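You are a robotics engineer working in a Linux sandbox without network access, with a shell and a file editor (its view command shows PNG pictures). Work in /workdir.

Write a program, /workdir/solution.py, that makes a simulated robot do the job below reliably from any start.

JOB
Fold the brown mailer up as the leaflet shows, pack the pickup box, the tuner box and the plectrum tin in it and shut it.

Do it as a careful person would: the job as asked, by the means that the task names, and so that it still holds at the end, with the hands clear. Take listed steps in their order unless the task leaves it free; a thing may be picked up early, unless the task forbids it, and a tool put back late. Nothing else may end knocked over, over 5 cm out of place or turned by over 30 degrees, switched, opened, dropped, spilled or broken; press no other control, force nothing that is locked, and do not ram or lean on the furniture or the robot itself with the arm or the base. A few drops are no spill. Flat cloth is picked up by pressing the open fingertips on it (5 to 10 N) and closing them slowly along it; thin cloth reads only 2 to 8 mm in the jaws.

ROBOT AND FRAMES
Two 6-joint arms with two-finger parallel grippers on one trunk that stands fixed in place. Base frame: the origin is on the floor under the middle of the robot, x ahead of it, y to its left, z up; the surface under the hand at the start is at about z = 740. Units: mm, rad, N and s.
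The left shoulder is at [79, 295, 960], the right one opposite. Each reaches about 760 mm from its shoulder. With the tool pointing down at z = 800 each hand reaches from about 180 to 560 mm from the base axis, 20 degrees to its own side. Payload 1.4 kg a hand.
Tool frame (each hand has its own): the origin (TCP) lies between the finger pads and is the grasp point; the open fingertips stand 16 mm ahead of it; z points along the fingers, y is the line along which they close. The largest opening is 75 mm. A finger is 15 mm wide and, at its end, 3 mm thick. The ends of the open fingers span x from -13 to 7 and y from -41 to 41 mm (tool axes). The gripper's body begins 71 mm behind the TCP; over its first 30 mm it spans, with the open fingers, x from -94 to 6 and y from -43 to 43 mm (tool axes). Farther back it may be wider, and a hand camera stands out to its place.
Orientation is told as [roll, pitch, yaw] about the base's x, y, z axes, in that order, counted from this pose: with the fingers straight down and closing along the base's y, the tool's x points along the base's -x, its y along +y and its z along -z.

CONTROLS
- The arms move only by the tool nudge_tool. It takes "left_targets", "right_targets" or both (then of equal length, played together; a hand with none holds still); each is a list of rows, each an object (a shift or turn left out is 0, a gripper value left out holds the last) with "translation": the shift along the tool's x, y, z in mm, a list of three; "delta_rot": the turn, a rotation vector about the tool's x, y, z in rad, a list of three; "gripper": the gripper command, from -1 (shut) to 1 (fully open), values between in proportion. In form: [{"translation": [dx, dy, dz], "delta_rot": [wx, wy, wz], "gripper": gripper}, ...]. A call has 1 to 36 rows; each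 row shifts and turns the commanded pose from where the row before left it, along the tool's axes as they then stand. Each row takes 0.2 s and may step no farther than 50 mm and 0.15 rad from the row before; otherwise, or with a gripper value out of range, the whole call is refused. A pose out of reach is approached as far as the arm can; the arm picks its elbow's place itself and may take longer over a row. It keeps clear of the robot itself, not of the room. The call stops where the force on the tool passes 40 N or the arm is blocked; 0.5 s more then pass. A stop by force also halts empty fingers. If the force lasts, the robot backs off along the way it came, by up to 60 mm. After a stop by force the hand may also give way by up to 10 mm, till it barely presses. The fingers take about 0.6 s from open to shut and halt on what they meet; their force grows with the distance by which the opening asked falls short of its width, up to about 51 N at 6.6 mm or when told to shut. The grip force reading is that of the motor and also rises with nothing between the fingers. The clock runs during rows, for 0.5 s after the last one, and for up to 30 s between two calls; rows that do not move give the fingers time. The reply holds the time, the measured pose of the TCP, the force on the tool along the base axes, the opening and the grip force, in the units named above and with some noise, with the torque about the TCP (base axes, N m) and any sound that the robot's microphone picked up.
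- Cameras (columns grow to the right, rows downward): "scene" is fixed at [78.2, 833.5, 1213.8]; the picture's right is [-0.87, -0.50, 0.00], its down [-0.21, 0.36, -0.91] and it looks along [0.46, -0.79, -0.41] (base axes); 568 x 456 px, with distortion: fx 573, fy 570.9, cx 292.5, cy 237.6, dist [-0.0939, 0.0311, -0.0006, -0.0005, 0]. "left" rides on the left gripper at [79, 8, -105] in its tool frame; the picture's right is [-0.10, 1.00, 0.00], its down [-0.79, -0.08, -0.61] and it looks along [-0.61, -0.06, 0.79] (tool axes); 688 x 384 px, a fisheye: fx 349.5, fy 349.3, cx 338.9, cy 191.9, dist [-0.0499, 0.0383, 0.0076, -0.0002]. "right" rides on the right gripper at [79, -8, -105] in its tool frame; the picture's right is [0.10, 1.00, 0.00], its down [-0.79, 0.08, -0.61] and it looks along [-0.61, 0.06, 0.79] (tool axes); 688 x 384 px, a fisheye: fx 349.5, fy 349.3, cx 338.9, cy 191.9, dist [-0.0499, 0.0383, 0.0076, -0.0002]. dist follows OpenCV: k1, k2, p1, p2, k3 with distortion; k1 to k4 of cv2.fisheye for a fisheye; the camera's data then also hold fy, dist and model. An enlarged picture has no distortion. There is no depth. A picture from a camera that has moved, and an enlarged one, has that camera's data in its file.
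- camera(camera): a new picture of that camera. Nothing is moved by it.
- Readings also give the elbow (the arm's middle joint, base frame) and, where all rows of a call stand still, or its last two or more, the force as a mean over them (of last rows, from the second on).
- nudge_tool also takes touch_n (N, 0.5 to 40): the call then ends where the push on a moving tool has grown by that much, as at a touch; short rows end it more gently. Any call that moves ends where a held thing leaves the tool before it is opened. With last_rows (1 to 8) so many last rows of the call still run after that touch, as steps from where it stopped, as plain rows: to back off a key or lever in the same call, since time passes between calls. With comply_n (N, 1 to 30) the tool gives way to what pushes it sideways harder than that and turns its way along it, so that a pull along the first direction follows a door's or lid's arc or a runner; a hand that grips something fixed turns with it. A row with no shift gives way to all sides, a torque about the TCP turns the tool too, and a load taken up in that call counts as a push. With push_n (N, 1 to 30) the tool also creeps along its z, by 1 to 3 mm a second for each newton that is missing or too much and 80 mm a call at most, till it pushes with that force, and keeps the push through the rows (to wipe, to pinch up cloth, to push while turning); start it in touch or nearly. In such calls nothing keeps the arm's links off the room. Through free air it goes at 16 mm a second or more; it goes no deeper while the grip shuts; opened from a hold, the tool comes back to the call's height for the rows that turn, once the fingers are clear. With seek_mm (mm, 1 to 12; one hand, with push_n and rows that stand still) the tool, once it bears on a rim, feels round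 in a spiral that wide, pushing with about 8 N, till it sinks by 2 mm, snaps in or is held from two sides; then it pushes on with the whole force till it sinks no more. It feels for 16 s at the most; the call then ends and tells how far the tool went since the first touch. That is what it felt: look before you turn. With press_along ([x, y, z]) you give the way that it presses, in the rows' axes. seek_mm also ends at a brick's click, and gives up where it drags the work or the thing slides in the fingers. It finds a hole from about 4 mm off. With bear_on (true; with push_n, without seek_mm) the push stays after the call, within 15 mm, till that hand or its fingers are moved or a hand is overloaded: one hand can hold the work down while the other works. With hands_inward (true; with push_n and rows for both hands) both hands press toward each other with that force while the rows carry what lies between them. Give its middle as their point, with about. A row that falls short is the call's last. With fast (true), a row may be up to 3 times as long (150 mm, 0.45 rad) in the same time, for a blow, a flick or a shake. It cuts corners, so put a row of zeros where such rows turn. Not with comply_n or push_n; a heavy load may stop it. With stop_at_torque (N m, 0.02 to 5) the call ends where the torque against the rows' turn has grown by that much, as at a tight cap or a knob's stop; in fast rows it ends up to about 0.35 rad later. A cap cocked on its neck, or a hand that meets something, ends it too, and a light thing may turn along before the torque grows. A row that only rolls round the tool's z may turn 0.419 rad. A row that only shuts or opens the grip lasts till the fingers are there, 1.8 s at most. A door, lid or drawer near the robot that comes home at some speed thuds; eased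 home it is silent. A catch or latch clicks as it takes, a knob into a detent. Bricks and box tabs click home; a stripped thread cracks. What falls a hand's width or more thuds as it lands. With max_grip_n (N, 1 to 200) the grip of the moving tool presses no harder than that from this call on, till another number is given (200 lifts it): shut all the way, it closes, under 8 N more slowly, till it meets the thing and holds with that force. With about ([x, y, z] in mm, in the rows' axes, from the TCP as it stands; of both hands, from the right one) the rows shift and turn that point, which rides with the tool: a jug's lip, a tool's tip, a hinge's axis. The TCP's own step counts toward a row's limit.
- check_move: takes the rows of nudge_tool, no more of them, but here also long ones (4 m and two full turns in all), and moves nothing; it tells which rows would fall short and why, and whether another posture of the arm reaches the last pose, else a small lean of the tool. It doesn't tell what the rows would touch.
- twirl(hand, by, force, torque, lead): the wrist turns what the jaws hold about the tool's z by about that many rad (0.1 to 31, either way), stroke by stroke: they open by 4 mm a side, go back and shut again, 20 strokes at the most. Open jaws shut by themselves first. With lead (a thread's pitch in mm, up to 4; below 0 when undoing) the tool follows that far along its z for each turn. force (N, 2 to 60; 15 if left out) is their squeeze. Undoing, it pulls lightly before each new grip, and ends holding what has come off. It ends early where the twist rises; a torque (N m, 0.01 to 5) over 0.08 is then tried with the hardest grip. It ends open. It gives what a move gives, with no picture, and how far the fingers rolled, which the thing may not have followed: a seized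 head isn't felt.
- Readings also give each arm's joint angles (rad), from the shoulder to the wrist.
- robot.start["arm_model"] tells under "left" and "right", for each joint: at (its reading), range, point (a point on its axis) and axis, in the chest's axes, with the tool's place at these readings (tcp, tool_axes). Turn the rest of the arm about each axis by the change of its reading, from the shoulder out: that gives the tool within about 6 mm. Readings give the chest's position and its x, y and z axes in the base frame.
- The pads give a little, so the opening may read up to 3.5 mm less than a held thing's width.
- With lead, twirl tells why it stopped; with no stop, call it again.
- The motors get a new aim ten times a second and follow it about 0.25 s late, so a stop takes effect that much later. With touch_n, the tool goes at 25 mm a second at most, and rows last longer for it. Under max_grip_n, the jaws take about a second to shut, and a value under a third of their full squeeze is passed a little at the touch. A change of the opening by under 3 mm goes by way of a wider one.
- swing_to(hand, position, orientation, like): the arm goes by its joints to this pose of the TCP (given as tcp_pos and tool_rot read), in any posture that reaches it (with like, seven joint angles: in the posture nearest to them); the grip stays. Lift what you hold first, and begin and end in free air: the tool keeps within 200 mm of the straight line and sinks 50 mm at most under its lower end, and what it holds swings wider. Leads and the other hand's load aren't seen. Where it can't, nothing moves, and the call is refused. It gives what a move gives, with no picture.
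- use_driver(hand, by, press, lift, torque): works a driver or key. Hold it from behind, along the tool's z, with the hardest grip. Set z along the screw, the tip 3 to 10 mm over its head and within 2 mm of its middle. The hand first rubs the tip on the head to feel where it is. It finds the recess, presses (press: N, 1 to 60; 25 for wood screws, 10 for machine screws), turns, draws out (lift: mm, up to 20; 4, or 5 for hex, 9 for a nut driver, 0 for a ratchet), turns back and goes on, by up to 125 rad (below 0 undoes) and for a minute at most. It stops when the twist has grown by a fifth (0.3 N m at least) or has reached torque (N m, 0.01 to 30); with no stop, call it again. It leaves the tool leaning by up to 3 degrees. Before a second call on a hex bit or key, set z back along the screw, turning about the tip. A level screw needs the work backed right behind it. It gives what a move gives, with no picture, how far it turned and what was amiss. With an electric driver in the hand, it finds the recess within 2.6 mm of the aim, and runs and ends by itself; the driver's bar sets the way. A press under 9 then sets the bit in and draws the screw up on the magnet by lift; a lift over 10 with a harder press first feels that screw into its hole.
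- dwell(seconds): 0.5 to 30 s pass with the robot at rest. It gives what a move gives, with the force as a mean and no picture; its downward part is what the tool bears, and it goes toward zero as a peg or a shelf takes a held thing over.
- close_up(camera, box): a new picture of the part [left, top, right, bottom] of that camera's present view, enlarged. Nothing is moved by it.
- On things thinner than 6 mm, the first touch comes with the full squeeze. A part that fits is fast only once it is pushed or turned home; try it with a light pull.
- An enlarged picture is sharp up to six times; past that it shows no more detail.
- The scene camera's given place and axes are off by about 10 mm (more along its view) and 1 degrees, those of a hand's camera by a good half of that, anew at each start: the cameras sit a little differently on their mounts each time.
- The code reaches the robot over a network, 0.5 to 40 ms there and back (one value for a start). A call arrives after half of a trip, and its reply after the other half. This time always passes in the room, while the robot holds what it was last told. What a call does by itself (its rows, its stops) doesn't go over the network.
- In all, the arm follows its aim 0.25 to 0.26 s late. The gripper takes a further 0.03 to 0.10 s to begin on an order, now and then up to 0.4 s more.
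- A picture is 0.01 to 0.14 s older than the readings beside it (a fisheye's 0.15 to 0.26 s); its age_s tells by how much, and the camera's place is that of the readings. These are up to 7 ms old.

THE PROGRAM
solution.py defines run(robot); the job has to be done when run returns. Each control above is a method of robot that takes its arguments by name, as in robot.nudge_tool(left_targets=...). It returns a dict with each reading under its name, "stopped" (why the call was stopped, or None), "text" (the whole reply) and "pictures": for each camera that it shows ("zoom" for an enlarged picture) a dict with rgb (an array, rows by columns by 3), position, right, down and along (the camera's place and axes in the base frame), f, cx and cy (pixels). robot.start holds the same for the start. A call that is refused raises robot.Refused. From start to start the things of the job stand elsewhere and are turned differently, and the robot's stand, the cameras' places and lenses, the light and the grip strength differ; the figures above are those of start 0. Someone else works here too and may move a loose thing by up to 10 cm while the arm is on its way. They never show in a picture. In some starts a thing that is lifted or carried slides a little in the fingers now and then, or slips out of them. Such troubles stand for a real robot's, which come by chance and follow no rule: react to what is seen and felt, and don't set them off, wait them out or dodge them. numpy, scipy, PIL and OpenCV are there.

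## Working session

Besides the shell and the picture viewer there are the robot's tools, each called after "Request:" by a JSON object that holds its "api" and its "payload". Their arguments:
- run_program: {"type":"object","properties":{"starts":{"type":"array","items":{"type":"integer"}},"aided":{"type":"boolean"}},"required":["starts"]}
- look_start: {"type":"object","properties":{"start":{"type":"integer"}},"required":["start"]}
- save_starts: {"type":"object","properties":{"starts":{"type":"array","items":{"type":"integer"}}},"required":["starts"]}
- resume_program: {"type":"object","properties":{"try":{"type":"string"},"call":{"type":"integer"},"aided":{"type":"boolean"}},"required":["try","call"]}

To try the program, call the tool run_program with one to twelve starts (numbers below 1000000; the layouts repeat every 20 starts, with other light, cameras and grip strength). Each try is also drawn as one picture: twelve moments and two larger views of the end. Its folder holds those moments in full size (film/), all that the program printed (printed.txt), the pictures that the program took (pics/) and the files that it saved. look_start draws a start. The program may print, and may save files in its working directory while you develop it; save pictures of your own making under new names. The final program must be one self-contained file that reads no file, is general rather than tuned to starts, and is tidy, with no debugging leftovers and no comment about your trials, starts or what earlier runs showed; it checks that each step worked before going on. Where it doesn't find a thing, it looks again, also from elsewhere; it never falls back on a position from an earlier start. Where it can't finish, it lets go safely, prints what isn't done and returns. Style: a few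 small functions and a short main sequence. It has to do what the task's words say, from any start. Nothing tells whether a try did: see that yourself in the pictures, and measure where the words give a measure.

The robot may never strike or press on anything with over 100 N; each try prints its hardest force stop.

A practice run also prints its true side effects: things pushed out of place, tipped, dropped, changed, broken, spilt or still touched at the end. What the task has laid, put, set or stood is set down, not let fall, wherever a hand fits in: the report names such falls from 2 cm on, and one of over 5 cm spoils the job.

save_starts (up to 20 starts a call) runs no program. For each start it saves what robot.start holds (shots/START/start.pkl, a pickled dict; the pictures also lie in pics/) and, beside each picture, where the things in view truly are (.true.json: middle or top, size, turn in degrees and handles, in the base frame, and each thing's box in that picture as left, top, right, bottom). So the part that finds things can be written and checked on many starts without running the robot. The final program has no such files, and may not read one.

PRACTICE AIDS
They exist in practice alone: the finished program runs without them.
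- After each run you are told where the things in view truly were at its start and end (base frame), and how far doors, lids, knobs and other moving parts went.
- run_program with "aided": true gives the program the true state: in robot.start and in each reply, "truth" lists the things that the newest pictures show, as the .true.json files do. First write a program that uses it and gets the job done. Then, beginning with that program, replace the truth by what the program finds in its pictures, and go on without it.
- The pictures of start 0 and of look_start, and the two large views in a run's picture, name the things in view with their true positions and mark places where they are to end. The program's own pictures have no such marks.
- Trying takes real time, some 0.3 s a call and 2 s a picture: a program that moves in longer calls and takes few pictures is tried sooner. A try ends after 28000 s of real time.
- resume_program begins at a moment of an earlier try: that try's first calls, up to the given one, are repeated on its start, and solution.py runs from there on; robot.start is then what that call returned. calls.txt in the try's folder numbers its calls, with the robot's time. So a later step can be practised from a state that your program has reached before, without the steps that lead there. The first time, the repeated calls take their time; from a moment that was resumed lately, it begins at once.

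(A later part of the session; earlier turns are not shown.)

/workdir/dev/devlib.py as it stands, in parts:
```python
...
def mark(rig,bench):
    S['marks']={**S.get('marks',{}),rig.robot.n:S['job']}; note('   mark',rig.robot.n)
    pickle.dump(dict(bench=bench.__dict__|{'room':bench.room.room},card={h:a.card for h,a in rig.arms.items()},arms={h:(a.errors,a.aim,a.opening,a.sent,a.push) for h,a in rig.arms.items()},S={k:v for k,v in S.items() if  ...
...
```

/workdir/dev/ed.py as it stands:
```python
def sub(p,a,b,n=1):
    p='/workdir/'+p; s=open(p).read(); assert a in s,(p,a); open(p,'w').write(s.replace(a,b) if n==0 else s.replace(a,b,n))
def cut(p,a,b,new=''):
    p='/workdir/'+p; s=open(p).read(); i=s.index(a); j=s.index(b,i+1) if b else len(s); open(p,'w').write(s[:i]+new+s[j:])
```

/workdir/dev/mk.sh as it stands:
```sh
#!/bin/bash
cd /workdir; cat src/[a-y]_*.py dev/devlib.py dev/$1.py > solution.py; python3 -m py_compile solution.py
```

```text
truly, at the start (base frame, mm): brown mailer middle [351.0, 14.0, 741.0], turned -78.0 degrees; pickup box middle [577.0, 213.0, 749.0], turned -113.0 degrees; brown mailer inside top [355.0, 14.0, 743.0], turned -78.0 degrees; tuner box middle [424.0, -273.0, 748.0], turned -86.0 degrees; plectrum tin middle [563.0, -224.0, 748.0], turned 77.0 degrees; brown mailer right inner wall middle [393.0, -178.0, 741.0], turned to -0.0 degrees (shut 90.0, open 0.0); brown mailer right wall top middle [385.0, -143.0, 741.0], turned to -0.0 degrees (shut 90.0, open 0.0); brown mailer right outer wall middle [377.0, -106.0, 741.0], turned to -0.0 degrees (shut 90.0, open 0.0); brown mailer right front ear middle [292.0, -110.0, 741.0], turned to -0.0 degrees (shut 90.0, open 0.0); brown mailer right back ear middle [456.0,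 -74.0, 741.0], turned to 0.0 degrees (shut 90.0, open 0.0); brown mailer left front ear middle [246.0, 101.0, 741.0], turned to -0.0 degrees (shut 90.0, open 0.0); brown mailer left outer wall middle [325.0, 133.0, 741.0], turned to -0.0 degrees (shut 90.0, open 0.0); brown mailer left wall top middle [317.0, 170.0, 741.0], turned to -0.0 degrees (shut 90.0, open 0.0); brown mailer front wall middle [268.0, -5.0, 741.0], turned to 0.0 degrees (shut 90.0, open 0.0); brown mailer left inner wall middle [309.0, 205.0, 741.0], turned to -0.0 degrees (shut 90.0, open 0.0); brown mailer right lid wing middle [538.0, -50.0, 741.0], turned to 0.0 degrees (shut 90.0, open 0.0)
truly, at the end (base frame, mm): brown mailer middle [351.0, 14.0, 741.0], turned -78.0 degrees; pickup box middle [610.0, 223.0, 749.0], turned -179.0 degrees; brown mailer inside top [355.0, 14.0, 743.0], turned -78.0 degrees; tuner box middle [480.0, -304.0, 748.0], turned 178.0 degrees; plectrum tin middle [563.0, -224.0, 748.0], turned 77.0 degrees; brown mailer left inner wall middle [309.0, 205.0, 741.0], turned to -0.0 degrees (shut 90.0, open 0.0); brown mailer left wall top middle [317.0, 170.0, 741.0], turned to -0.0 degrees (shut 90.0, open 0.0); brown mailer right front ear middle [292.0, -110.0, 741.0], turned to -0.0 degrees (shut 90.0, open 0.0); brown mailer left outer wall middle [325.0, 133.0, 741.0], turned to -0.0 degrees (shut 90.0, open 0.0); brown mailer right wall top middle [385.0, -143.0, 741.0], turned to -0.0 degrees (shut 90.0, open 0.0); brown mailer left front ear middle [246.0, 101.0, 741.0], turned to -0.0 degrees (shut 90.0, open 0.0); brown mailer right inner wall middle [393.0, -178.0, 741.0], turned to -0.0 degrees (shut 90.0, open 0.0); brown mailer right outer wall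 middle [377.0, -106.0, 741.0], turned to -0.0 degrees (shut 90.0, open 0.0); brown mailer left back ear middle [410.0, 137.0, 741.0], turned to 0.0 degrees (shut 90.0, open 0.0); brown mailer front wall middle [268.0, -5.0, 741.0], turned to 0.0 degrees (shut 90.0, open 0.0); brown mailer right back ear middle [456.0, -74.0, 741.0], turned to 0.0 degrees (shut 90.0, open 0.0)
truly, parts that move: brown mailer right inner wall turns from 90 (shut) to 0 (open) degrees: -0 at the start, -0 to -0 on the way, -0 at the end; brown mailer right wall top turns from 90 (shut) to 0 (open) degrees: -0 at the start, -0 to -0 on the way, -0 at the end; brown mailer right outer wall turns from 90 (shut) to 0 (open) degrees: -0 at the start, -0 to -0 on the way, -0 at the end; brown mailer right front ear turns from 90 (shut) to 0 (open) degrees: -0 at the start, -0 to -0 on the way, -0 at the end; brown mailer right back ear turns from 90 (shut) to 0 (open) degrees: 0 at the start, 0 to 0 on the way, 0 at the end; brown mailer left front ear turns from 90 (shut) to 0 (open) degrees: -0 at the start, -0 to -0 on the way, -0 at the end; brown mailer left outer wall turns from 90 (shut) to 0 (open) degrees: -0 at the start, -0 to -0 on the way, -0 at the end; brown mailer left wall top turns from 90 (shut) to 0 (open) degrees: -0 at the start, -0 to -0 on the way, -0 at the end
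Traceback (most recent call last):
  File "solution.py", line 1799, in run
    def run(robot): job(robot,0,tries=3)
                    ~~~^^^^^^^^^^^^^^^^^
  File "solution.py", line 1795, in job
    skip=None; attempt(rig,bench,*st)
               ~~~~~~~^^^^^^^^^^^^^^^
  File "solution.py", line 1513, in attempt
    note('==', job, count, rig.reply['time_s']); S['job'] = job; mark(rig, bench)
                                                                 ~~~~^^^^^^^^^^^^
  File "solution.py", line 1779, in mark
    pickle.dump(dict(bench=bench.__dict__|{'room':bench.room.room},card={h:a.card for h,a in rig.arms.items()},arms={h:(a.errors,a.aim,a.opening,a.sent,a.push) for h,a in rig.arms.items()},S={k:v for k,v in S.items() if k not in('hist','rig')},TR=dict(TR)),open(f'mark{rig.robot.n}.pkl','wb'))
    ~~~~~~~~~~~^^^^^^^^^^^^^^^^^^^^^^^^^^^^^^^^^^^^^^^^^^^^^^^^^^^^^^^^^^^^^^^^^^^^^^^^^^^^^^^^^^^^^^^^^^^^^^^^^^^^^^^^^^^^^^^^^^^^^^^^^^^^^^^^^^^^^^^^^^^^^^^^^^^^^^^^^^^^^^^^^^^^^^^^^^^^^^^^^^^^^^^^^^^^^^^^^^^^^^^^^^^^^^^^^^^^^^^^^^^^^^^^^^^^^^^^^^^^^^^^^^^^^^^^^^^^^^^^^^^^^^^^^^^^^^^^^^^^^^
_pickle.PicklingError: Can't pickle <class '<run_path>.Grasp'>: import of module '<run_path>' failed

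start 69: the program crashed; ended at 160 s after 115 calls; force stops 0; side effects: none; picture: runs/086_start69/film.png
truly, at the start (base frame, mm): brown mailer middle [267.0, 1.0, 741.0], turned -107.0 degrees; pickup box middle [424.0, 263.0, 749.0], turned 32.0 degrees; brown mailer inside top [271.0, 0.0, 743.0], turned -107.0 degrees; tuner box middle [600.0, -200.0, 748.0], turned 57.0 degrees; plectrum tin middle [346.0, -235.0, 748.0], turned 17.0 degrees; brown mailer left outer wall middle [303.0, 118.0, 741.0], turned to -0.0 degrees (shut 90.0, open 0.0); brown mailer right lid wing middle [399.0, -146.0, 741.0], turned to 0.0 degrees (shut 90.0, open 0.0); brown mailer right back ear middle [316.0, -127.0, 741.0], turned to 0.0 degrees (shut 90.0, open 0.0); brown mailer left wall top middle [314.0, 154.0, 741.0], turned to -0.0 degrees (shut 90.0, open 0.0); brown mailer left back ear middle [379.0, 79.0, 741.0], turned to 0.0 degrees (shut 90.0, open 0.0); brown mailer left inner wall middle [324.0, 188.0, 741.0], turned to -0.0 degrees (shut 90.0, open 0.0); brown mailer left front ear middle [218.0, 128.0, 741.0], turned to -0.0 degrees (shut 90.0, open 0.0); brown mailer back wall middle [349.0, -24.0, 741.0], turned to -0.0 degrees (shut 90.0, open 0.0); brown mailer right outer wall middle [231.0, -117.0, 741.0], turned to -0.0 degrees (shut 90.0, open 0.0); brown mailer lid middle [429.0, -49.0, 741.0], turned to -0.0 degrees (shut 90.0, open 0.0); brown mailer right wall top middle [221.0, -152.0, 741.0], turned to -0.0 degrees (shut 90.0, open 0.0)
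truly, at the end (base frame, mm): brown mailer middle [267.0, 1.0, 741.0], turned -107.0 degrees; pickup box middle [501.0, 287.0, 749.0], turned -1.0 degrees; brown mailer inside top [271.0, 0.0, 743.0], turned -107.0 degrees; tuner box middle [600.0, -200.0, 748.0], turned 57.0 degrees; plectrum tin middle [502.0, -219.0, 748.0], turned -91.0 degrees; brown mailer left inner wall middle [324.0, 188.0, 741.0], turned to -0.0 degrees (shut 90.0, open 0.0); brown mailer left wall top middle [314.0, 154.0, 741.0], turned to -0.0 degrees (shut 90.0, open 0.0); brown mailer right back ear middle [316.0, -127.0, 741.0], turned to 0.0 degrees (shut 90.0, open 0.0); brown mailer left outer wall middle [303.0, 118.0, 741.0], turned to -0.0 degrees (shut 90.0, open 0.0); brown mailer right wall top middle [221.0, -152.0, 741.0], turned to -0.0 degrees (shut 90.0, open 0.0); brown mailer right inner wall middle [210.0, -187.0, 741.0], turned to -0.0 degrees (shut 90.0, open 0.0); brown mailer right outer wall middle [231.0, -117.0, 741.0], turned to -0.0 degrees (shut 90.0, open 0.0); brown mailer left front ear middle [218.0, 128.0, 741.0], turned to -0.0 degrees (shut 90.0, open 0.0); brown mailer right lid wing middle [399.0, -146.0, 741.0], turned to 0.0 degrees (shut 90.0, open 0.0); brown mailer left back ear middle [379.0, 79.0, 741.0], turned to 0.0 degrees (shut 90.0, open 0.0); red plug middle [333.0, -325.0, 747.0], turned -90.0 degrees
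truly, parts that move: brown mailer left outer wall turns from 90 (shut) to 0 (open) degrees: -0 at the start, -0 to -0 on the way, -0 at the end; brown mailer right lid wing turns from 90 (shut) to 0 (open) degrees: 0 at the start, 0 to 0 on the way, 0 at the end; brown mailer right back ear turns from 90 (shut) to 0 (open) degrees: 0 at the start, 0 to 0 on the way, 0 at the end; brown mailer left wall top turns from 90 (shut) to 0 (open) degrees: -0 at the start, -0 to -0 on the way, -0 at the end; brown mailer left back ear turns from 90 (shut) to 0 (open) degrees: 0 at the start, 0 to 0 on the way, 0 at the end; brown mailer left inner wall turns from 90 (shut) to 0 (open) degrees: -0 at the start, -0 to -0 on the way, -0 at the end; brown mailer left front ear turns from 90 (shut) to 0 (open) degrees: -0 at the start, -0 to -0 on the way, -0 at the end; brown mailer back wall turns from 90 (shut) to 0 (open) degrees: -0 at the start, -0 to -0 on the way, -0 at the end
Traceback (most recent call last):
  File "solution.py", line 1799, in run
    def run(robot): job(robot,0,tries=3)
                    ~~~^^^^^^^^^^^^^^^^^
  File "solution.py", line 1795, in job
    skip=None; attempt(rig,bench,*st)
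               ~~~~~~~^^^^^^^^^^^^^^^
  File "solution.py", line 1513, in attempt
    note('==', job, count, rig.reply['time_s']); S['job'] = job; mark(rig, bench)
                                                                 ~~~~^^^^^^^^^^^^
  File "solution.py", line 1779, in mark
    pickle.dump(dict(bench=bench.__dict__|{'room':bench.room.room},card={h:a.card for h,a in rig.arms.items()},arms={h:(a.errors,a.aim,a.opening,a.sent,a.push) for h,a in rig.arms.items()},S={k:v for k,v in S.items() if k not in('hist','rig')},TR=dict(TR)),open(f'mark{rig.robot.n}.pkl','wb'))
    ~~~~~~~~~~~^^^^^^^^^^^^^^^^^^^^^^^^^^^^^^^^^^^^^^^^^^^^^^^^^^^^^^^^^^^^^^^^^^^^^^^^^^^^^^^^^^^^^^^^^^^^^^^^^^^^^^^^^^^^^^^^^^^^^^^^^^^^^^^^^^^^^^^^^^^^^^^^^^^^^^^^^^^^^^^^^^^^^^^^^^^^^^^^^^^^^^^^^^^^^^^^^^^^^^^^^^^^^^^^^^^^^^^^^^^^^^^^^^^^^^^^^^^^^^^^^^^^^^^^^^^^^^^^^^^^^^^^^^^^^^^^^^^^^^
_pickle.PicklingError: Can't pickle <class '<run_path>.Grasp'>: import of module '<run_path>' failed

start 71: the program crashed; ended at 131 s after 97 calls; force stops 0; side effects: none; picture: runs/086_start71/film.png
truly, at the start (base frame, mm): brown mailer middle [306.0, 58.0, 741.0], turned -89.0 degrees; pickup box middle [563.0, 291.0, 749.0], turned -32.0 degrees; brown mailer inside top [310.0, 58.0, 743.0], turned -89.0 degrees; tuner box middle [446.0, -137.0, 748.0], turned -48.0 degrees; plectrum tin middle [472.0, -229.0, 748.0], turned -157.0 degrees; brown mailer right inner wall middle [311.0, -138.0, 741.0], turned to -0.0 degrees (shut 90.0, open 0.0); brown mailer left outer wall middle [303.0, 180.0, 741.0], turned to -0.0 degrees (shut 90.0, open 0.0); brown mailer right wall top middle [310.0, -102.0, 741.0], turned to -0.0 degrees (shut 90.0, open 0.0); brown mailer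 right outer wall middle [309.0, -65.0, 741.0], turned to -0.0 degrees (shut 90.0, open 0.0); brown mailer left wall top middle [302.0, 218.0, 741.0], turned to -0.0 degrees (shut 90.0, open 0.0); brown mailer left back ear middle [387.0, 168.0, 741.0], turned to 0.0 degrees (shut 90.0, open 0.0); brown mailer left front ear middle [219.0, 163.0, 741.0], turned to -0.0 degrees (shut 90.0, open 0.0); brown mailer left inner wall middle [301.0, 254.0, 741.0], turned to -0.0 degrees (shut 90.0, open 0.0); brown mailer back wall middle [392.0, 60.0, 741.0], turned to -0.0 degrees (shut 90.0, open 0.0); brown mailer front wall middle [221.0, 56.0, 741.0], turned to 0.0 degrees (shut 90.0, open 0.0); brown mailer right back ear middle [393.0, -48.0, 741.0], turned to 0.0 degrees (shut 90.0, open 0.0)
truly, at the end (base frame, mm): brown mailer middle [306.0, 58.0, 741.0], turned -89.0 degrees; pickup box middle [563.0, 291.0, 749.0], turned -32.0 degrees; brown mailer inside top [310.0, 58.0, 743.0], turned -89.0 degrees; tuner box middle [556.0, -149.0, 748.0], turned 0.0 degrees; plectrum tin middle [472.0, -229.0, 748.0], turned -157.0 degrees; brown mailer left inner wall middle [301.0, 254.0, 741.0], turned to -0.0 degrees (shut 90.0, open 0.0); brown mailer left wall top middle [302.0, 218.0, 741.0], turned to -0.0 degrees (shut 90.0, open 0.0); brown mailer right inner wall middle [311.0, -138.0, 741.0], turned to -0.0 degrees (shut 90.0, open 0.0); brown mailer right wall top middle [310.0, -102.0, 741.0], turned to -0.0 degrees (shut 90.0, open 0.0); brown mailer left outer wall middle [303.0, 180.0, 741.0], turned to -0.0 degrees (shut 90.0, open 0.0); brown mailer right outer wall middle [309.0, -65.0, 741.0], turned to -0.0 degrees (shut 90.0, open 0.0); brown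 mailer right front ear middle [225.0, -52.0, 741.0], turned to -0.0 degrees (shut 90.0, open 0.0); brown mailer left front ear middle [219.0, 163.0, 741.0], turned to -0.0 degrees (shut 90.0, open 0.0); brown mailer left back ear middle [387.0, 168.0, 741.0], turned to 0.0 degrees (shut 90.0, open 0.0); brown mailer right back ear middle [393.0, -48.0, 741.0], turned to 0.0 degrees (shut 90.0, open 0.0); brown mailer front wall middle [221.0, 56.0, 741.0], turned to 0.0 degrees (shut 90.0, open 0.0)
truly, parts that move: brown mailer right inner wall turns from 90 (shut) to 0 (open) degrees: -0 at the start, -0 to -0 on the way, -0 at the end; brown mailer left outer wall turns from 90 (shut) to 0 (open) degrees: -0 at the start, -0 to -0 on the way, -0 at the end; brown mailer right wall top turns from 90 (shut) to 0 (open) degrees: -0 at the start, -0 to -0 on the way, -0 at the end; brown mailer right outer wall turns from 90 (shut) to 0 (open) degrees: -0 at the start, -0 to -0 on the way, -0 at the end; brown mailer left wall top turns from 90 (shut) to 0 (open) degrees: -0 at the start, -0 to -0 on the way, -0 at the end; brown mailer left back ear turns from 90 (shut) to 0 (open) degrees: 0 at the start, 0 to 0 on the way, 0 at the end; brown mailer left front ear turns from 90 (shut) to 0 (open) degrees: -0 at the start, -0 to -0 on the way, -0 at the end; brown mailer left inner wall turns from 90 (shut) to 0 (open) degrees: -0 at the start, -0 to -0 on the way, -0 at the end
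Traceback (most recent call last):
  File "solution.py", line 1799, in run
    def run(robot): job(robot,0,tries=3)
                    ~~~^^^^^^^^^^^^^^^^^
  File "solution.py", line 1795, in job
    skip=None; attempt(rig,bench,*st)
               ~~~~~~~^^^^^^^^^^^^^^^
  File "solution.py", line 1513, in attempt
    note('==', job, count, rig.reply['time_s']); S['job'] = job; mark(rig, bench)
                                                                 ~~~~^^^^^^^^^^^^
  File "solution.py", line 1779, in mark
    pickle.dump(dict(bench=bench.__dict__|{'room':bench.room.room},card={h:a.card for h,a in rig.arms.items()},arms={h:(a.errors,a.aim,a.opening,a.sent,a.push) for h,a in rig.arms.items()},S={k:v for k,v in S.items() if k not in('hist','rig')},TR=dict(TR)),open(f'mark{rig.robot.n}.pkl','wb'))
    ~~~~~~~~~~~^^^^^^^^^^^^^^^^^^^^^^^^^^^^^^^^^^^^^^^^^^^^^^^^^^^^^^^^^^^^^^^^^^^^^^^^^^^^^^^^^^^^^^^^^^^^^^^^^^^^^^^^^^^^^^^^^^^^^^^^^^^^^^^^^^^^^^^^^^^^^^^^^^^^^^^^^^^^^^^^^^^^^^^^^^^^^^^^^^^^^^^^^^^^^^^^^^^^^^^^^^^^^^^^^^^^^^^^^^^^^^^^^^^^^^^^^^^^^^^^^^^^^^^^^^^^^^^^^^^^^^^^^^^^^^^^^^^^^^
_pickle.PicklingError: Can't pickle <class '<run_path>.Grasp'>: import of module '<run_path>' failed

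start 72: the program crashed; ended at 131 s after 97 calls; force stops 0; side effects: none; picture: runs/086_start72/film.png
truly, at the start (base frame, mm): brown mailer middle [317.0, -33.0, 741.0], turned -92.0 degrees; pickup box middle [497.0, 174.0, 749.0], turned -105.0 degrees; brown mailer inside top [321.0, -33.0, 743.0], turned -92.0 degrees; tuner box middle [376.0, -358.0, 748.0], turned -161.0 degrees; plectrum tin middle [565.0, -305.0, 748.0], turned -151.0 degrees; brown mailer right inner wall middle [309.0, -229.0, 741.0], turned to -0.0 degrees (shut 90.0, open 0.0); brown mailer right wall top middle [310.0, -193.0, 741.0], turned to -0.0 degrees (shut 90.0, open 0.0); red plug middle [333.0, -425.0, 747.0], turned -90.0 degrees; brown mailer right outer wall middle [312.0, -156.0, 741.0], turned to -0.0 degrees (shut 90.0, open 0.0); brown mailer left front ear middle [237.0, 78.0, 741.0], turned to -0.0 degrees (shut 90.0, open 0.0); brown mailer front wall middle [231.0, -30.0, 741.0], turned to 0.0 degrees (shut 90.0, open 0.0); brown mailer left outer wall middle [321.0, 89.0, 741.0], turned to -0.0 degrees (shut 90.0, open 0.0); brown mailer right back ear middle [396.0, -144.0, 741.0], turned to 0.0 degrees (shut 90.0, open 0.0); brown mailer left wall top middle [323.0, 127.0, 741.0], turned to -0.0 degrees (shut 90.0, open 0.0); red plug middle [333.0, -485.0, 747.0], turned -90.0 degrees; brown mailer right front ear middle [228.0, -137.0, 741.0], turned to -0.0 degrees (shut 90.0, open 0.0)
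truly, at the end (base frame, mm): brown mailer middle [317.0, -33.0, 741.0], turned -92.0 degrees; pickup box middle [499.0, 203.0, 749.0], turned 180.0 degrees; brown mailer inside top [321.0, -33.0, 743.0], turned -92.0 degrees; tuner box middle [376.0, -358.0, 748.0], turned -161.0 degrees; plectrum tin middle [565.0, -305.0, 748.0], turned -151.0 degrees; brown mailer right inner wall middle [309.0, -229.0, 741.0], turned to -0.0 degrees (shut 90.0, open 0.0); brown mailer right wall top middle [310.0, -193.0, 741.0], turned to -0.0 degrees (shut 90.0, open 0.0); brown mailer left inner wall middle [324.0, 163.0, 741.0], turned to -0.0 degrees (shut 90.0, open 0.0); brown mailer left wall top middle [323.0, 127.0, 741.0], turned to -0.0 degrees (shut 90.0, open 0.0); brown mailer right outer wall middle [312.0, -156.0, 741.0], turned to -0.0 degrees (shut 90.0, open 0.0); brown mailer left outer wall middle [321.0, 89.0, 741.0], turned to -0.0 degrees (shut 90.0, open 0.0); brown mailer left front ear middle [237.0, 78.0, 741.0], turned to -0.0 degrees (shut 90.0, open 0.0); brown mailer right front ear middle [228.0, -137.0, 741.0], turned to -0.0 degrees (shut 90.0, open 0.0); brown mailer right back ear middle [396.0, -144.0, 741.0], turned to 0.0 degrees (shut 90.0, open 0.0); brown mailer left back ear middle [405.0, 71.0, 741.0], turned to 0.0 degrees (shut 90.0, open 0.0); brown mailer front wall middle [231.0, -30.0, 741.0], turned to 0.0 degrees (shut 90.0, open 0.0)
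truly, parts that move: brown mailer right inner wall turns from 90 (shut) to 0 (open) degrees: -0 at the start, -0 to -0 on the way, -0 at the end; brown mailer right wall top turns from 90 (shut) to 0 (open) degrees: -0 at the start, -0 to -0 on the way, -0 at the end; brown mailer right outer wall turns from 90 (shut) to 0 (open) degrees: -0 at the start, -0 to -0 on the way, -0 at the end; brown mailer left front ear turns from 90 (shut) to 0 (open) degrees: -0 at the start, -0 to -0 on the way, -0 at the end; brown mailer front wall turns from 90 (shut) to 0 (open) degrees: 0 at the start, 0 to 0 on the way, 0 at the end; brown mailer left outer wall turns from 90 (shut) to 0 (open) degrees: -0 at the start, -0 to -0 on the way, -0 at the end; brown mailer right back ear turns from 90 (shut) to 0 (open) degrees: 0 at the start, 0 to 0 on the way, 0 at the end; brown mailer left wall top turns from 90 (shut) to 0 (open) degrees: -0 at the start, -0 to -0 on the way, -0 at the end
Traceback (most recent call last):
  File "solution.py", line 1799, in run
    def run(robot): job(robot,0,tries=3)
                    ~~~^^^^^^^^^^^^^^^^^
  File "solution.py", line 1795, in job
    skip=None; attempt(rig,bench,*st)
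               ~~~~~~~^^^^^^^^^^^^^^^
  File "solution.py", line 1513, in attempt
    note('==', job, count, rig.reply['time_s']); S['job'] = job; mark(rig, bench)
                                                                 ~~~~^^^^^^^^^^^^
  File "solution.py", line 1779, in mark
    pickle.dump(dict(bench=bench.__dict__|{'room':bench.room.room},card={h:a.card for h,a in rig.arms.items()},arms={h:(a.errors,a.aim,a.opening,a.sent,a.push) for h,a in rig.arms.items()},S={k:v for k,v in S.items() if k not in('hist','rig')},TR=dict(TR)),open(f'mark{rig.robot.n}.pkl','wb'))
    ~~~~~~~~~~~^^^^^^^^^^^^^^^^^^^^^^^^^^^^^^^^^^^^^^^^^^^^^^^^^^^^^^^^^^^^^^^^^^^^^^^^^^^^^^^^^^^^^^^^^^^^^^^^^^^^^^^^^^^^^^^^^^^^^^^^^^^^^^^^^^^^^^^^^^^^^^^^^^^^^^^^^^^^^^^^^^^^^^^^^^^^^^^^^^^^^^^^^^^^^^^^^^^^^^^^^^^^^^^^^^^^^^^^^^^^^^^^^^^^^^^^^^^^^^^^^^^^^^^^^^^^^^^^^^^^^^^^^^^^^^^^^^^^^^
_pickle.PicklingError: Can't pickle <class '<run_path>.Grasp'>: import of module '<run_path>' failed

start 75: the program crashed; ended at 135 s after 97 calls; force stops 0; side effects: none; picture: runs/086_start75/film.png
truly, at the start (base frame, mm): brown mailer middle [315.0, -21.0, 741.0], turned -71.0 degrees; pickup box middle [466.0, 276.0, 749.0], turned 121.0 degrees; brown mailer inside top [319.0, -20.0, 743.0], turned -71.0 degrees; tuner box middle [484.0, -162.0, 748.0], turned -4.0 degrees; plectrum tin middle [591.0, -224.0, 748.0], turned -114.0 degrees; brown mailer left outer wall middle [275.0, 94.0, 741.0], turned to -0.0 degrees (shut 90.0, open 0.0); brown mailer left back ear middle [359.0, 108.0, 741.0], turned to 0.0 degrees (shut 90.0, open 0.0); white plug middle [373.0, -566.0, 745.0], turned -90.0 degrees; brown mailer left wall top middle [263.0, 130.0, 741.0], turned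 to -0.0 degrees (shut 90.0, open 0.0); yellow plug middle [373.0, -505.0, 745.0], turned -90.0 degrees; yellow power lead middle [284.0, -475.0, 743.0]; brown mailer left inner wall middle [251.0, 164.0, 741.0], turned to -0.0 degrees (shut 90.0, open 0.0); yellow plug middle [373.0, -445.0, 745.0], turned -90.0 degrees; brown mailer left front ear middle [200.0, 53.0, 741.0], turned to -0.0 degrees (shut 90.0, open 0.0); brown mailer left lid wing middle [441.0, 130.0, 741.0], turned to 0.0 degrees (shut 90.0, open 0.0); brown mailer back wall middle [396.0, 6.0, 741.0], turned to -0.0 degrees (shut 90.0, open 0.0)
truly, at the end (base frame, mm): brown mailer middle [315.0, -21.0, 741.0], turned -71.0 degrees; pickup box middle [493.0, 289.0, 749.0], turned 179.0 degrees; brown mailer inside top [319.0, -20.0, 743.0], turned -71.0 degrees; tuner box middle [484.0, -162.0, 748.0], turned -4.0 degrees; plectrum tin middle [591.0, -224.0, 748.0], turned -114.0 degrees; brown mailer left inner wall middle [251.0, 164.0, 741.0], turned to -0.0 degrees (shut 90.0, open 0.0); brown mailer left wall top middle [263.0, 130.0, 741.0], turned to -0.0 degrees (shut 90.0, open 0.0); brown mailer right front ear middle [271.0, -151.0, 741.0], turned to -0.0 degrees (shut 90.0, open 0.0); brown mailer left outer wall middle [275.0, 94.0, 741.0], turned to -0.0 degrees (shut 90.0, open 0.0); brown mailer left back ear middle [359.0, 108.0, 741.0], turned to 0.0 degrees (shut 90.0, open 0.0); brown mailer right wall top middle [367.0, -173.0, 741.0], turned to -0.0 degrees (shut 90.0, open 0.0); brown mailer right outer wall middle [355.0, -137.0, 741.0], turned to -0.0 degrees (shut 90.0, open 0.0); brown mailer right inner wall middle [379.0, -207.0, 741.0], turned to -0.0 degrees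 (shut 90.0, open 0.0); brown mailer left front ear middle [200.0, 53.0, 741.0], turned to -0.0 degrees (shut 90.0, open 0.0); red plug middle [383.0, -325.0, 747.0], turned -90.0 degrees; red patch lead middle [284.0, -355.0, 743.0]
truly, parts that move: brown mailer left outer wall turns from 90 (shut) to 0 (open) degrees: -0 at the start, -0 to -0 on the way, -0 at the end; brown mailer left back ear turns from 90 (shut) to 0 (open) degrees: 0 at the start, 0 to 0 on the way, 0 at the end; brown mailer left wall top turns from 90 (shut) to 0 (open) degrees: -0 at the start, -0 to -0 on the way, -0 at the end; brown mailer left inner wall turns from 90 (shut) to 0 (open) degrees: -0 at the start, -0 to -0 on the way, -0 at the end; brown mailer left front ear turns from 90 (shut) to 0 (open) degrees: -0 at the start, -0 to -0 on the way, -0 at the end; brown mailer left lid wing turns from 90 (shut) to 0 (open) degrees: 0 at the start, 0 to 0 on the way, 0 at the end; brown mailer back wall turns from 90 (shut) to 0 (open) degrees: -0 at the start, -0 to -0 on the way, -0 at the end; brown mailer right inner wall turns from 90 (shut) to 0 (open) degrees: -0 at the start, -0 to -0 on the way, -0 at the end
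Traceback (most recent call last):
  File "solution.py", line 1799, in run
    def run(robot): job(robot,0,tries=3)
                    ~~~^^^^^^^^^^^^^^^^^
  File "solution.py", line 1795, in job
    skip=None; attempt(rig,bench,*st)
               ~~~~~~~^^^^^^^^^^^^^^^
  File "solution.py", line 1513, in attempt
    note('==', job, count, rig.reply['time_s']); S['job'] = job; mark(rig, bench)
                                                                 ~~~~^^^^^^^^^^^^
  File "solution.py", line 1779, in mark
    pickle.dump(dict(bench=bench.__dict__|{'room':bench.room.room},card={h:a.card for h,a in rig.arms.items()},arms={h:(a.errors,a.aim,a.opening,a.sent,a.push) for h,a in rig.arms.items()},S={k:v for k,v in S.items() if k not in('hist','rig')},TR=dict(TR)),open(f'mark{rig.robot.n}.pkl','wb'))
    ~~~~~~~~~~~^^^^^^^^^^^^^^^^^^^^^^^^^^^^^^^^^^^^^^^^^^^^^^^^^^^^^^^^^^^^^^^^^^^^^^^^^^^^^^^^^^^^^^^^^^^^^^^^^^^^^^^^^^^^^^^^^^^^^^^^^^^^^^^^^^^^^^^^^^^^^^^^^^^^^^^^^^^^^^^^^^^^^^^^^^^^^^^^^^^^^^^^^^^^^^^^^^^^^^^^^^^^^^^^^^^^^^^^^^^^^^^^^^^^^^^^^^^^^^^^^^^^^^^^^^^^^^^^^^^^^^^^^^^^^^^^^^^^^^
_pickle.PicklingError: Can't pickle <class '<run_path>.Grasp'>: import of module '<run_path>' failed

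start 76: the program crashed; ended at 162 s after 115 calls; force stops 0; side effects: none; picture: runs/086_start76/film.png
truly, at the start (base frame, mm): brown mailer middle [309.0, 84.0, 741.0], turned -96.0 degrees; pickup box middle [484.0, 276.0, 749.0], turned -115.0 degrees; brown mailer inside top [313.0, 83.0, 743.0], turned -96.0 degrees; tuner box middle [464.0, -130.0, 748.0], turned 97.0 degrees; plectrum tin middle [571.0, -206.0, 748.0], turned 114.0 degrees; brown mailer left outer wall middle [322.0, 205.0, 741.0], turned to -0.0 degrees (shut 90.0, open 0.0); brown mailer right inner wall middle [287.0, -111.0, 741.0], turned to -0.0 degrees (shut 90.0, open 0.0); brown mailer left wall top middle [326.0, 243.0, 741.0], turned to -0.0 degrees (shut 90.0, open 0.0); brown mailer right wall top middle [291.0, -75.0, 741.0], turned to -0.0 degrees (shut 90.0, open 0.0); brown mailer left inner wall middle [330.0, 279.0, 741.0], turned to -0.0 degrees (shut 90.0, open 0.0); brown mailer left back ear middle [404.0, 181.0, 741.0], turned to 0.0 degrees (shut 90.0, open 0.0); brown mailer right outer wall middle [295.0, -38.0, 741.0], turned to -0.0 degrees (shut 90.0, open 0.0); brown mailer left front ear middle [237.0, 200.0, 741.0], turned to -0.0 degrees (shut 90.0, open 0.0); brown mailer right back ear middle [381.0, -33.0, 741.0], turned to 0.0 degrees (shut 90.0, open 0.0); brown mailer right front ear middle [214.0, -14.0, 741.0], turned to -0.0 degrees (shut 90.0, open 0.0); brown mailer back wall middle [394.0, 74.0, 741.0], turned to -0.0 degrees (shut 90.0, open 0.0)
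truly, at the end (base frame, mm): brown mailer middle [309.0, 84.0, 741.0], turned -96.0 degrees; pickup box middle [497.0, 306.0, 749.0], turned 180.0 degrees; brown mailer inside top [313.0, 83.0, 743.0], turned -96.0 degrees; tuner box middle [473.0, -222.0, 748.0], turned 0.0 degrees; plectrum tin middle [571.0, -206.0, 748.0], turned 114.0 degrees; brown mailer right inner wall middle [287.0, -111.0, 741.0], turned to -0.0 degrees (shut 90.0, open 0.0); brown mailer right wall top middle [291.0, -75.0, 741.0], turned to -0.0 degrees (shut 90.0, open 0.0); brown mailer left wall top middle [326.0, 243.0, 741.0], turned to -0.0 degrees (shut 90.0, open 0.0); brown mailer left inner wall middle [330.0, 279.0, 741.0], turned to -0.0 degrees (shut 90.0, open 0.0); brown mailer right outer wall middle [295.0, -38.0, 741.0], turned to -0.0 degrees (shut 90.0, open 0.0); brown mailer left outer wall middle [322.0, 205.0, 741.0], turned to -0.0 degrees (shut 90.0, open 0.0); brown mailer left front ear middle [237.0, 200.0, 741.0], turned to -0.0 degrees (shut 90.0, open 0.0); brown mailer right front ear middle [214.0, -14.0, 741.0], turned to -0.0 degrees (shut 90.0, open 0.0); brown mailer right back ear middle [381.0, -33.0, 741.0], turned to 0.0 degrees (shut 90.0, open 0.0); brown mailer left back ear middle [404.0, 181.0, 741.0], turned to 0.0 degrees (shut 90.0, open 0.0); brown mailer front wall middle [224.0, 93.0, 741.0], turned to 0.0 degrees (shut 90.0, open 0.0)
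truly, parts that move: brown mailer left outer wall turns from 90 (shut) to 0 (open) degrees: -0 at the start, -0 to -0 on the way, -0 at the end; brown mailer right inner wall turns from 90 (shut) to 0 (open) degrees: -0 at the start, -0 to -0 on the way, -0 at the end; brown mailer left wall top turns from 90 (shut) to 0 (open) degrees: -0 at the start, -0 to -0 on the way, -0 at the end; brown mailer right wall top turns from 90 (shut) to 0 (open) degrees: -0 at the start, -0 to -0 on the way, -0 at the end; brown mailer left inner wall turns from 90 (shut) to 0 (open) degrees: -0 at the start, -0 to -0 on the way, -0 at the end; brown mailer left back ear turns from 90 (shut) to 0 (open) degrees: 0 at the start, 0 to 0 on the way, 0 at the end; brown mailer right outer wall turns from 90 (shut) to 0 (open) degrees: -0 at the start, -0 to -0 on the way, -0 at the end; brown mailer left front ear turns from 90 (shut) to 0 (open) degrees: -0 at the start, -0 to -0 on the way, -0 at the end
Traceback (most recent call last):
  File "solution.py", line 1799, in run
    def run(robot): job(robot,0,tries=3)
                    ~~~^^^^^^^^^^^^^^^^^
  File "solution.py", line 1795, in job
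    skip=None; attempt(rig,bench,*st)
               ~~~~~~~^^^^^^^^^^^^^^^
  File "solution.py", line 1513, in attempt
    note('==', job, count, rig.reply['time_s']); S['job'] = job; mark(rig, bench)
                                                                 ~~~~^^^^^^^^^^^^
  File "solution.py", line 1779, in mark
    pickle.dump(dict(bench=bench.__dict__|{'room':bench.room.room},card={h:a.card for h,a in rig.arms.items()},arms={h:(a.errors,a.aim,a.opening,a.sent,a.push) for h,a in rig.arms.items()},S={k:v for k,v in S.items() if k not in('hist','rig')},TR=dict(TR)),open(f'mark{rig.robot.n}.pkl','wb'))
    ~~~~~~~~~~~^^^^^^^^^^^^^^^^^^^^^^^^^^^^^^^^^^^^^^^^^^^^^^^^^^^^^^^^^^^^^^^^^^^^^^^^^^^^^^^^^^^^^^^^^^^^^^^^^^^^^^^^^^^^^^^^^^^^^^^^^^^^^^^^^^^^^^^^^^^^^^^^^^^^^^^^^^^^^^^^^^^^^^^^^^^^^^^^^^^^^^^^^^^^^^^^^^^^^^^^^^^^^^^^^^^^^^^^^^^^^^^^^^^^^^^^^^^^^^^^^^^^^^^^^^^^^^^^^^^^^^^^^^^^^^^^^^^^^^
_pickle.PicklingError: Can't pickle <class '<run_path>.Grasp'>: import of module '<run_path>' failed

start 77: the program crashed; ended at 160 s after 115 calls; force stops 0; side effects: none; picture: runs/086_start77/film.png
truly, at the start (base frame, mm): brown mailer middle [281.0, 31.0, 741.0], turned -97.0 degrees; pickup box middle [490.0, 221.0, 749.0], turned -110.0 degrees; brown mailer inside top [285.0, 31.0, 743.0], turned -97.0 degrees; tuner box middle [310.0, -313.0, 748.0], turned 168.0 degrees; plectrum tin middle [494.0, -205.0, 748.0], turned 118.0 degrees; brown mailer right inner wall middle [256.0, -164.0, 741.0], turned to -0.0 degrees (shut 90.0, open 0.0); brown mailer right wall top middle [261.0, -127.0, 741.0], turned to -0.0 degrees (shut 90.0, open 0.0); brown mailer front wall middle [197.0, 42.0, 741.0], turned to 0.0 degrees (shut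 90.0, open 0.0); brown mailer right back ear middle [351.0, -86.0, 741.0], turned to 0.0 degrees (shut 90.0, open 0.0); brown mailer right outer wall middle [266.0, -90.0, 741.0], turned to -0.0 degrees (shut 90.0, open 0.0); brown mailer left outer wall middle [297.0, 153.0, 741.0], turned to -0.0 degrees (shut 90.0, open 0.0); brown mailer left front ear middle [212.0, 149.0, 741.0], turned to -0.0 degrees (shut 90.0, open 0.0); red plug middle [333.0, -375.0, 747.0], turned -90.0 degrees; brown mailer back wall middle [366.0, 20.0, 741.0], turned to -0.0 degrees (shut 90.0, open 0.0); brown mailer right lid wing middle [436.0, -92.0, 741.0], turned to 0.0 degrees (shut 90.0, open 0.0); brown mailer left back ear middle [379.0, 127.0, 741.0], turned to 0.0 degrees (shut 90.0, open 0.0)
truly, at the end (base frame, mm): brown mailer middle [281.0, 31.0, 741.0], turned -97.0 degrees; pickup box middle [503.0, 250.0, 749.0], turned -180.0 degrees; brown mailer inside top [285.0, 31.0, 743.0], turned -97.0 degrees; tuner box middle [310.0, -313.0, 748.0], turned 168.0 degrees; plectrum tin middle [496.0, -216.0, 748.0], turned -179.0 degrees; brown mailer left inner wall middle [306.0, 226.0, 741.0], turned to -0.0 degrees (shut 90.0, open 0.0); brown mailer left wall top middle [302.0, 190.0, 741.0], turned to -0.0 degrees (shut 90.0, open 0.0); brown mailer right wall top middle [261.0, -127.0, 741.0], turned to -0.0 degrees (shut 90.0, open 0.0); brown mailer right inner wall middle [256.0, -164.0, 741.0], turned to -0.0 degrees (shut 90.0, open 0.0); brown mailer left outer wall middle [297.0, 153.0, 741.0], turned to -0.0 degrees (shut 90.0, open 0.0); brown mailer right outer wall middle [266.0, -90.0, 741.0], turned to -0.0 degrees (shut 90.0, open 0.0); brown mailer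 right back ear middle [351.0, -86.0, 741.0], turned to 0.0 degrees (shut 90.0, open 0.0); brown mailer left front ear middle [212.0, 149.0, 741.0], turned to -0.0 degrees (shut 90.0, open 0.0); brown mailer left back ear middle [379.0, 127.0, 741.0], turned to 0.0 degrees (shut 90.0, open 0.0); brown mailer right front ear middle [184.0, -65.0, 741.0], turned to -0.0 degrees (shut 90.0, open 0.0); brown mailer right lid wing middle [436.0, -92.0, 741.0], turned to 0.0 degrees (shut 90.0, open 0.0)
truly, parts that move: brown mailer right inner wall turns from 90 (shut) to 0 (open) degrees: -0 at the start, -0 to -0 on the way, -0 at the end; brown mailer right wall top turns from 90 (shut) to 0 (open) degrees: -0 at the start, -0 to -0 on the way, -0 at the end; brown mailer front wall turns from 90 (shut) to 0 (open) degrees: 0 at the start, 0 to 0 on the way, 0 at the end; brown mailer right back ear turns from 90 (shut) to 0 (open) degrees: 0 at the start, 0 to 0 on the way, 0 at the end; brown mailer right outer wall turns from 90 (shut) to 0 (open) degrees: -0 at the start, -0 to -0 on the way, -0 at the end; brown mailer left outer wall turns from 90 (shut) to 0 (open) degrees: -0 at the start, -0 to -0 on the way, -0 at the end; brown mailer left front ear turns from 90 (shut) to 0 (open) degrees: -0 at the start, -0 to -0 on the way, -0 at the end; brown mailer back wall turns from 90 (shut) to 0 (open) degrees: -0 at the start, -0 to -0 on the way, -0 at the end
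Traceback (most recent call last):
  File "solution.py", line 1799, in run
    def run(robot): job(robot,0,tries=3)
                    ~~~^^^^^^^^^^^^^^^^^
  File "solution.py", line 1795, in job
    skip=None; attempt(rig,bench,*st)
               ~~~~~~~^^^^^^^^^^^^^^^
  File "solution.py", line 1513, in attempt
    note('==', job, count, rig.reply['time_s']); S['job'] = job; mark(rig, bench)
                                                                 ~~~~^^^^^^^^^^^^
  File "solution.py", line 1779, in mark
    pickle.dump(dict(bench=bench.__dict__|{'room':bench.room.room},card={h:a.card for h,a in rig.arms.items()},arms={h:(a.errors,a.aim,a.opening,a.sent,a.push) for h,a in rig.arms.items()},S={k:v for k,v in S.items() if k not in('hist','rig')},TR=dict(TR)),open(f'mark{rig.robot.n}.pkl','wb'))
    ~~~~~~~~~~~^^^^^^^^^^^^^^^^^^^^^^^^^^^^^^^^^^^^^^^^^^^^^^^^^^^^^^^^^^^^^^^^^^^^^^^^^^^^^^^^^^^^^^^^^^^^^^^^^^^^^^^^^^^^^^^^^^^^^^^^^^^^^^^^^^^^^^^^^^^^^^^^^^^^^^^^^^^^^^^^^^^^^^^^^^^^^^^^^^^^^^^^^^^^^^^^^^^^^^^^^^^^^^^^^^^^^^^^^^^^^^^^^^^^^^^^^^^^^^^^^^^^^^^^^^^^^^^^^^^^^^^^^^^^^^^^^^^^^^
_pickle.PicklingError: Can't pickle <class '<run_path>.Grasp'>: import of module '<run_path>' failed

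start 79: the program crashed; ended at 182 s after 133 calls; force stops 0; side effects: none; picture: runs/086_start79/film.png
truly, at the start (base frame, mm): brown mailer middle [289.0, 92.0, 741.0], turned -102.0 degrees; pickup box middle [528.0, 280.0, 749.0], turned -129.0 degrees; brown mailer inside top [293.0, 91.0, 743.0], turned -102.0 degrees; tuner box middle [362.0, -179.0, 748.0], turned -133.0 degrees; plectrum tin middle [504.0, -154.0, 748.0], turned -39.0 degrees; brown mailer right back ear middle [349.0, -31.0, 741.0], turned to 0.0 degrees (shut 90.0, open 0.0); brown mailer right wall top middle [257.0, -65.0, 741.0], turned to -0.0 degrees (shut 90.0, open 0.0); brown mailer right outer wall middle [264.0, -28.0, 741.0], turned to -0.0 degrees (shut 90.0, open 0.0); brown mailer right inner wall middle [249.0, -101.0, 741.0], turned to -0.0 degrees (shut 90.0, open 0.0); brown mailer right lid wing middle [434.0, -42.0, 741.0], turned to 0.0 degrees (shut 90.0, open 0.0); brown mailer left outer wall middle [313.0, 212.0, 741.0], turned to -0.0 degrees (shut 90.0, open 0.0); brown mailer back wall middle [373.0, 75.0, 741.0], turned to -0.0 degrees (shut 90.0, open 0.0); brown mailer right front ear middle [185.0, 3.0, 741.0], turned to -0.0 degrees (shut 90.0, open 0.0); brown mailer left back ear middle [392.0, 180.0, 741.0], turned to 0.0 degrees (shut 90.0, open 0.0); brown mailer left front ear middle [228.0, 214.0, 741.0], turned to -0.0 degrees (shut 90.0, open 0.0); brown mailer left wall top middle [320.0, 248.0, 741.0], turned to -0.0 degrees (shut 90.0, open 0.0)
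truly, at the end (base frame, mm): brown mailer middle [289.0, 92.0, 741.0], turned -102.0 degrees; pickup box middle [524.0, 284.0, 749.0], turned 180.0 degrees; brown mailer inside top [293.0, 91.0, 743.0], turned -102.0 degrees; tuner box middle [467.0, -234.0, 748.0], turned 179.0 degrees; plectrum tin middle [565.0, -213.0, 748.0], turned 0.0 degrees; brown mailer left wall top middle [320.0, 248.0, 741.0], turned to -0.0 degrees (shut 90.0, open 0.0); brown mailer left inner wall middle [328.0, 284.0, 741.0], turned to -0.0 degrees (shut 90.0, open 0.0); brown mailer right wall top middle [257.0, -65.0, 741.0], turned to -0.0 degrees (shut 90.0, open 0.0); brown mailer right inner wall middle [249.0, -101.0, 741.0], turned to -0.0 degrees (shut 90.0, open 0.0); brown mailer left outer wall middle [313.0, 212.0, 741.0], turned to -0.0 degrees (shut 90.0, open 0.0); brown mailer right outer wall middle [264.0, -28.0, 741.0], turned to -0.0 degrees (shut 90.0, open 0.0); brown mailer left front ear middle [228.0, 214.0, 741.0], turned to -0.0 degrees (shut 90.0, open 0.0); brown mailer right back ear middle [349.0, -31.0, 741.0], turned to 0.0 degrees (shut 90.0, open 0.0); brown mailer left back ear middle [392.0, 180.0, 741.0], turned to 0.0 degrees (shut 90.0, open 0.0); brown mailer right front ear middle [185.0, 3.0, 741.0], turned to -0.0 degrees (shut 90.0, open 0.0); brown mailer right lid wing middle [434.0, -42.0, 741.0], turned to 0.0 degrees (shut 90.0, open 0.0)
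truly, parts that move: brown mailer right back ear turns from 90 (shut) to 0 (open) degrees: 0 at the start, 0 to 0 on the way, 0 at the end; brown mailer right wall top turns from 90 (shut) to 0 (open) degrees: -0 at the start, -0 to -0 on the way, -0 at the end; brown mailer right outer wall turns from 90 (shut) to 0 (open) degrees: -0 at the start, -0 to -0 on the way, -0 at the end; brown mailer right inner wall turns from 90 (shut) to 0 (open) degrees: -0 at the start, -0 to -0 on the way, -0 at the end; brown mailer right lid wing turns from 90 (shut) to 0 (open) degrees: 0 at the start, 0 to 0 on the way, 0 at the end; brown mailer left outer wall turns from 90 (shut) to 0 (open) degrees: -0 at the start, -0 to -0 on the way, -0 at the end; brown mailer back wall turns from 90 (shut) to 0 (open) degrees: -0 at the start, -0 to -0 on the way, -0 at the end; brown mailer right front ear turns from 90 (shut) to 0 (open) degrees: -0 at the start, -0 to -0 on the way, -0 at the end
Traceback (most recent call last):
  File "solution.py", line 1799, in run
    def run(robot): job(robot,0,tries=3)
                    ~~~^^^^^^^^^^^^^^^^^
  File "solution.py", line 1795, in job
    skip=None; attempt(rig,bench,*st)
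               ~~~~~~~^^^^^^^^^^^^^^^
  File "solution.py", line 1513, in attempt
    note('==', job, count, rig.reply['time_s']); S['job'] = job; mark(rig, bench)
                                                                 ~~~~^^^^^^^^^^^^
  File "solution.py", line 1779, in mark
    pickle.dump(dict(bench=bench.__dict__|{'room':bench.room.room},card={h:a.card for h,a in rig.arms.items()},arms={h:(a.errors,a.aim,a.opening,a.sent,a.push) for h,a in rig.arms.items()},S={k:v for k,v in S.items() if k not in('hist','rig')},TR=dict(TR)),open(f'mark{rig.robot.n}.pkl','wb'))
    ~~~~~~~~~~~^^^^^^^^^^^^^^^^^^^^^^^^^^^^^^^^^^^^^^^^^^^^^^^^^^^^^^^^^^^^^^^^^^^^^^^^^^^^^^^^^^^^^^^^^^^^^^^^^^^^^^^^^^^^^^^^^^^^^^^^^^^^^^^^^^^^^^^^^^^^^^^^^^^^^^^^^^^^^^^^^^^^^^^^^^^^^^^^^^^^^^^^^^^^^^^^^^^^^^^^^^^^^^^^^^^^^^^^^^^^^^^^^^^^^^^^^^^^^^^^^^^^^^^^^^^^^^^^^^^^^^^^^^^^^^^^^^^^^^
_pickle.PicklingError: Can't pickle <class '<run_path>.Grasp'>: import of module '<run_path>' failed
```

```bash
cd /workdir; dev/py - <<'E'
from ed import *
sub('src/y_main.py',"; mark(rig, bench)","")
E
dev/mk.sh e28; grep -h "^cal\|look" runs/086_start*/log.txt | cut -c1-150 | head -30
```

```text
cal [377.7 128.6 -22.3] [1.1 0.8 0.8 1.7 1.5 0.7 0.9 1.1 0.5 0.7 0.5 0.4 0.5] [-0.  -0.   0.6  0.1  0.9  1. ] [0.  0.2 2.5] [-6.4 -7.7 10.6]
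[88]look [376.7 129.6 -22.3] q31 | err [-1.3  0.5  0. ]
cal [299.7 -11.7  -4.9] [0.8 1.9 0.6 1.1 0.8 0.9 0.5 0.7 0.9 1.1 1.8 0.9 1.1 1.  0.9 0.8] [-0.5  0.1  0.7  1.   0.7 -8.2] [ 9.1  3.  -0.2] [-7.  -0.7 
[133]look [298.2 -12.2  -4.9] q30 | err [-1.5 -0.6  0. ]
cal [377.2   5.2  33.5] [0.9 0.5 0.4 1.5 0.5 0.5 1.  0.8 0.6 0.4 0.4 0.3 0.7 0.6 0.5] [ 0.  -0.2  0.2 -0.3  0.6 -1.3] [ 2.9  1.  -0.6] [-0.9 -2.4 -1.1
[94]look [376.7   4.7  33.5] q32 | err [-0.7 -0.1  0. ]
cal [303.4  17.6 -22.2] [1.1 0.9 0.8 1.6 0.6 0.6 0.9 0.7 0.7 1.1 1.1 0.6 0.5 1.1 1.  0.7] [-0.7  0.1  0.8  2.4 -1.5  1.3] [ 6.4 -2.1  0.2] [ 1.3  3.  
[133]look [302.4  17.6 -22.2] q32 | err [-0.9 -0.4 -0. ]
cal [345.    9.5  11.7] [1.1 1.1 0.6 1.3 0.6 1.1 1.2 0.9 0.6 0.7 1.1 0.7 1.1 1.  0.7 0.7] [ 0.   0.3  0.7  2.   2.1 -1. ] [ 1.6 -0.6 -0.9] [-2.   0.9 
[115]look [345.   10.   11.7] q33 | err [ 0.1  0.5 -0. ]
cal [265.    1.1 -16.7] [1.1 2.5 0.9 0.9 0.7 0.7 1.1 1.  0.8 1.2 2.  1.3 0.8 0.7 1.1 0.6] [-0.4  0.3  0.  -0.5 -0.9 -0.1] [-4.9 -1.1 -0.1] [-0.8 13.9 
[115]look [265.    0.6 -16.7] q30 | err [ 0.1 -0.5  0. ]
cal [298.6  59.7   1.4] [1.2 1.2 0.5 1.8 0.8 1.1 0.7 0.9 0.6 1.2 0.7 1.2 1.1 0.8 0.8 0.8] [0.  0.1 0.5 3.  1.3 0.7] [ 7.   2.7 -2.2] [3.1 1.1 2.7]
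[97]look [298.1  60.2   1.4] q29 f=79 | err [-0.5  0.5  0. ] f:0
cal [313.  -39.5  -3. ] [1.5 0.9 1.  1.6 0.8 0.7 0.9 0.6 0.9 0.8 1.8 1.  1.  1.  0.8 0.6] [-0.4 -0.2  0.8  2.   1.5 -0.7] [ 3.1 -0.6 -1.9] [-4.1  6.6 
[97]look [312.5 -40.   -3. ] q32 | err [-0.5 -0.5 -0. ]
cal [319.7 -17.7  19.3] [0.8 1.1 0.6 1.4 0.8 0.7 0.9 0.6 0.6 0.7 1.4 0.4 0.9 0.6 0.9] [-0.2 -0.3  0.7 -2.4 -1.8  0.9] [-1.  -1.9  0.7] [-1.4 -1.4  6.2
[97]look [318.7 -18.2  19.3] q35 | err [-1.1 -0.1  0. ]
cal [308.8  84.   -6.5] [0.5 0.8 0.8 1.7 1.3 0.8 0.8 0.8 0.4 1.7 0.7 0.6 0.6 1.  0.9 0.6] [0.  0.1 0.7 0.4 1.3 0.4] [2.8 0.5 1.3] [ 5.3 -4.8  3.7]
[115]look [308.3  84.5  -6.5] q32 l=3 | err [-0.6  0.4  0. ]
cal [275.2  30.7  -7.6] [1.1 2.  0.8 1.4 0.9 1.  0.9 0.7 0.7 0.9 1.5 0.6 0.5 1.2 1.  0.7] [-0.2  0.   0.6  0.7  0.9  0.8] [-2.6 -0.  -0.3] [ 4.8  2.4 
[115]look [274.7  30.7  -7.6] q34 | err [-0.5 -0.1 -0. ]
cal [281.9  92.  -11.4] [0.6 1.7 1.  1.7 1.7 1.  0.7 0.7 0.6 1.3 0.7 1.1 0.7 0.7 0.8 0.7] [ 0.3 -0.1  0.4 -0.1  1.   2.2] [-3.9 -1.4  0.7] [-2.8  4.  
[133]look [280.9  92.5 -11.4] q30 | err [-1.1  0.3  0. ]
```

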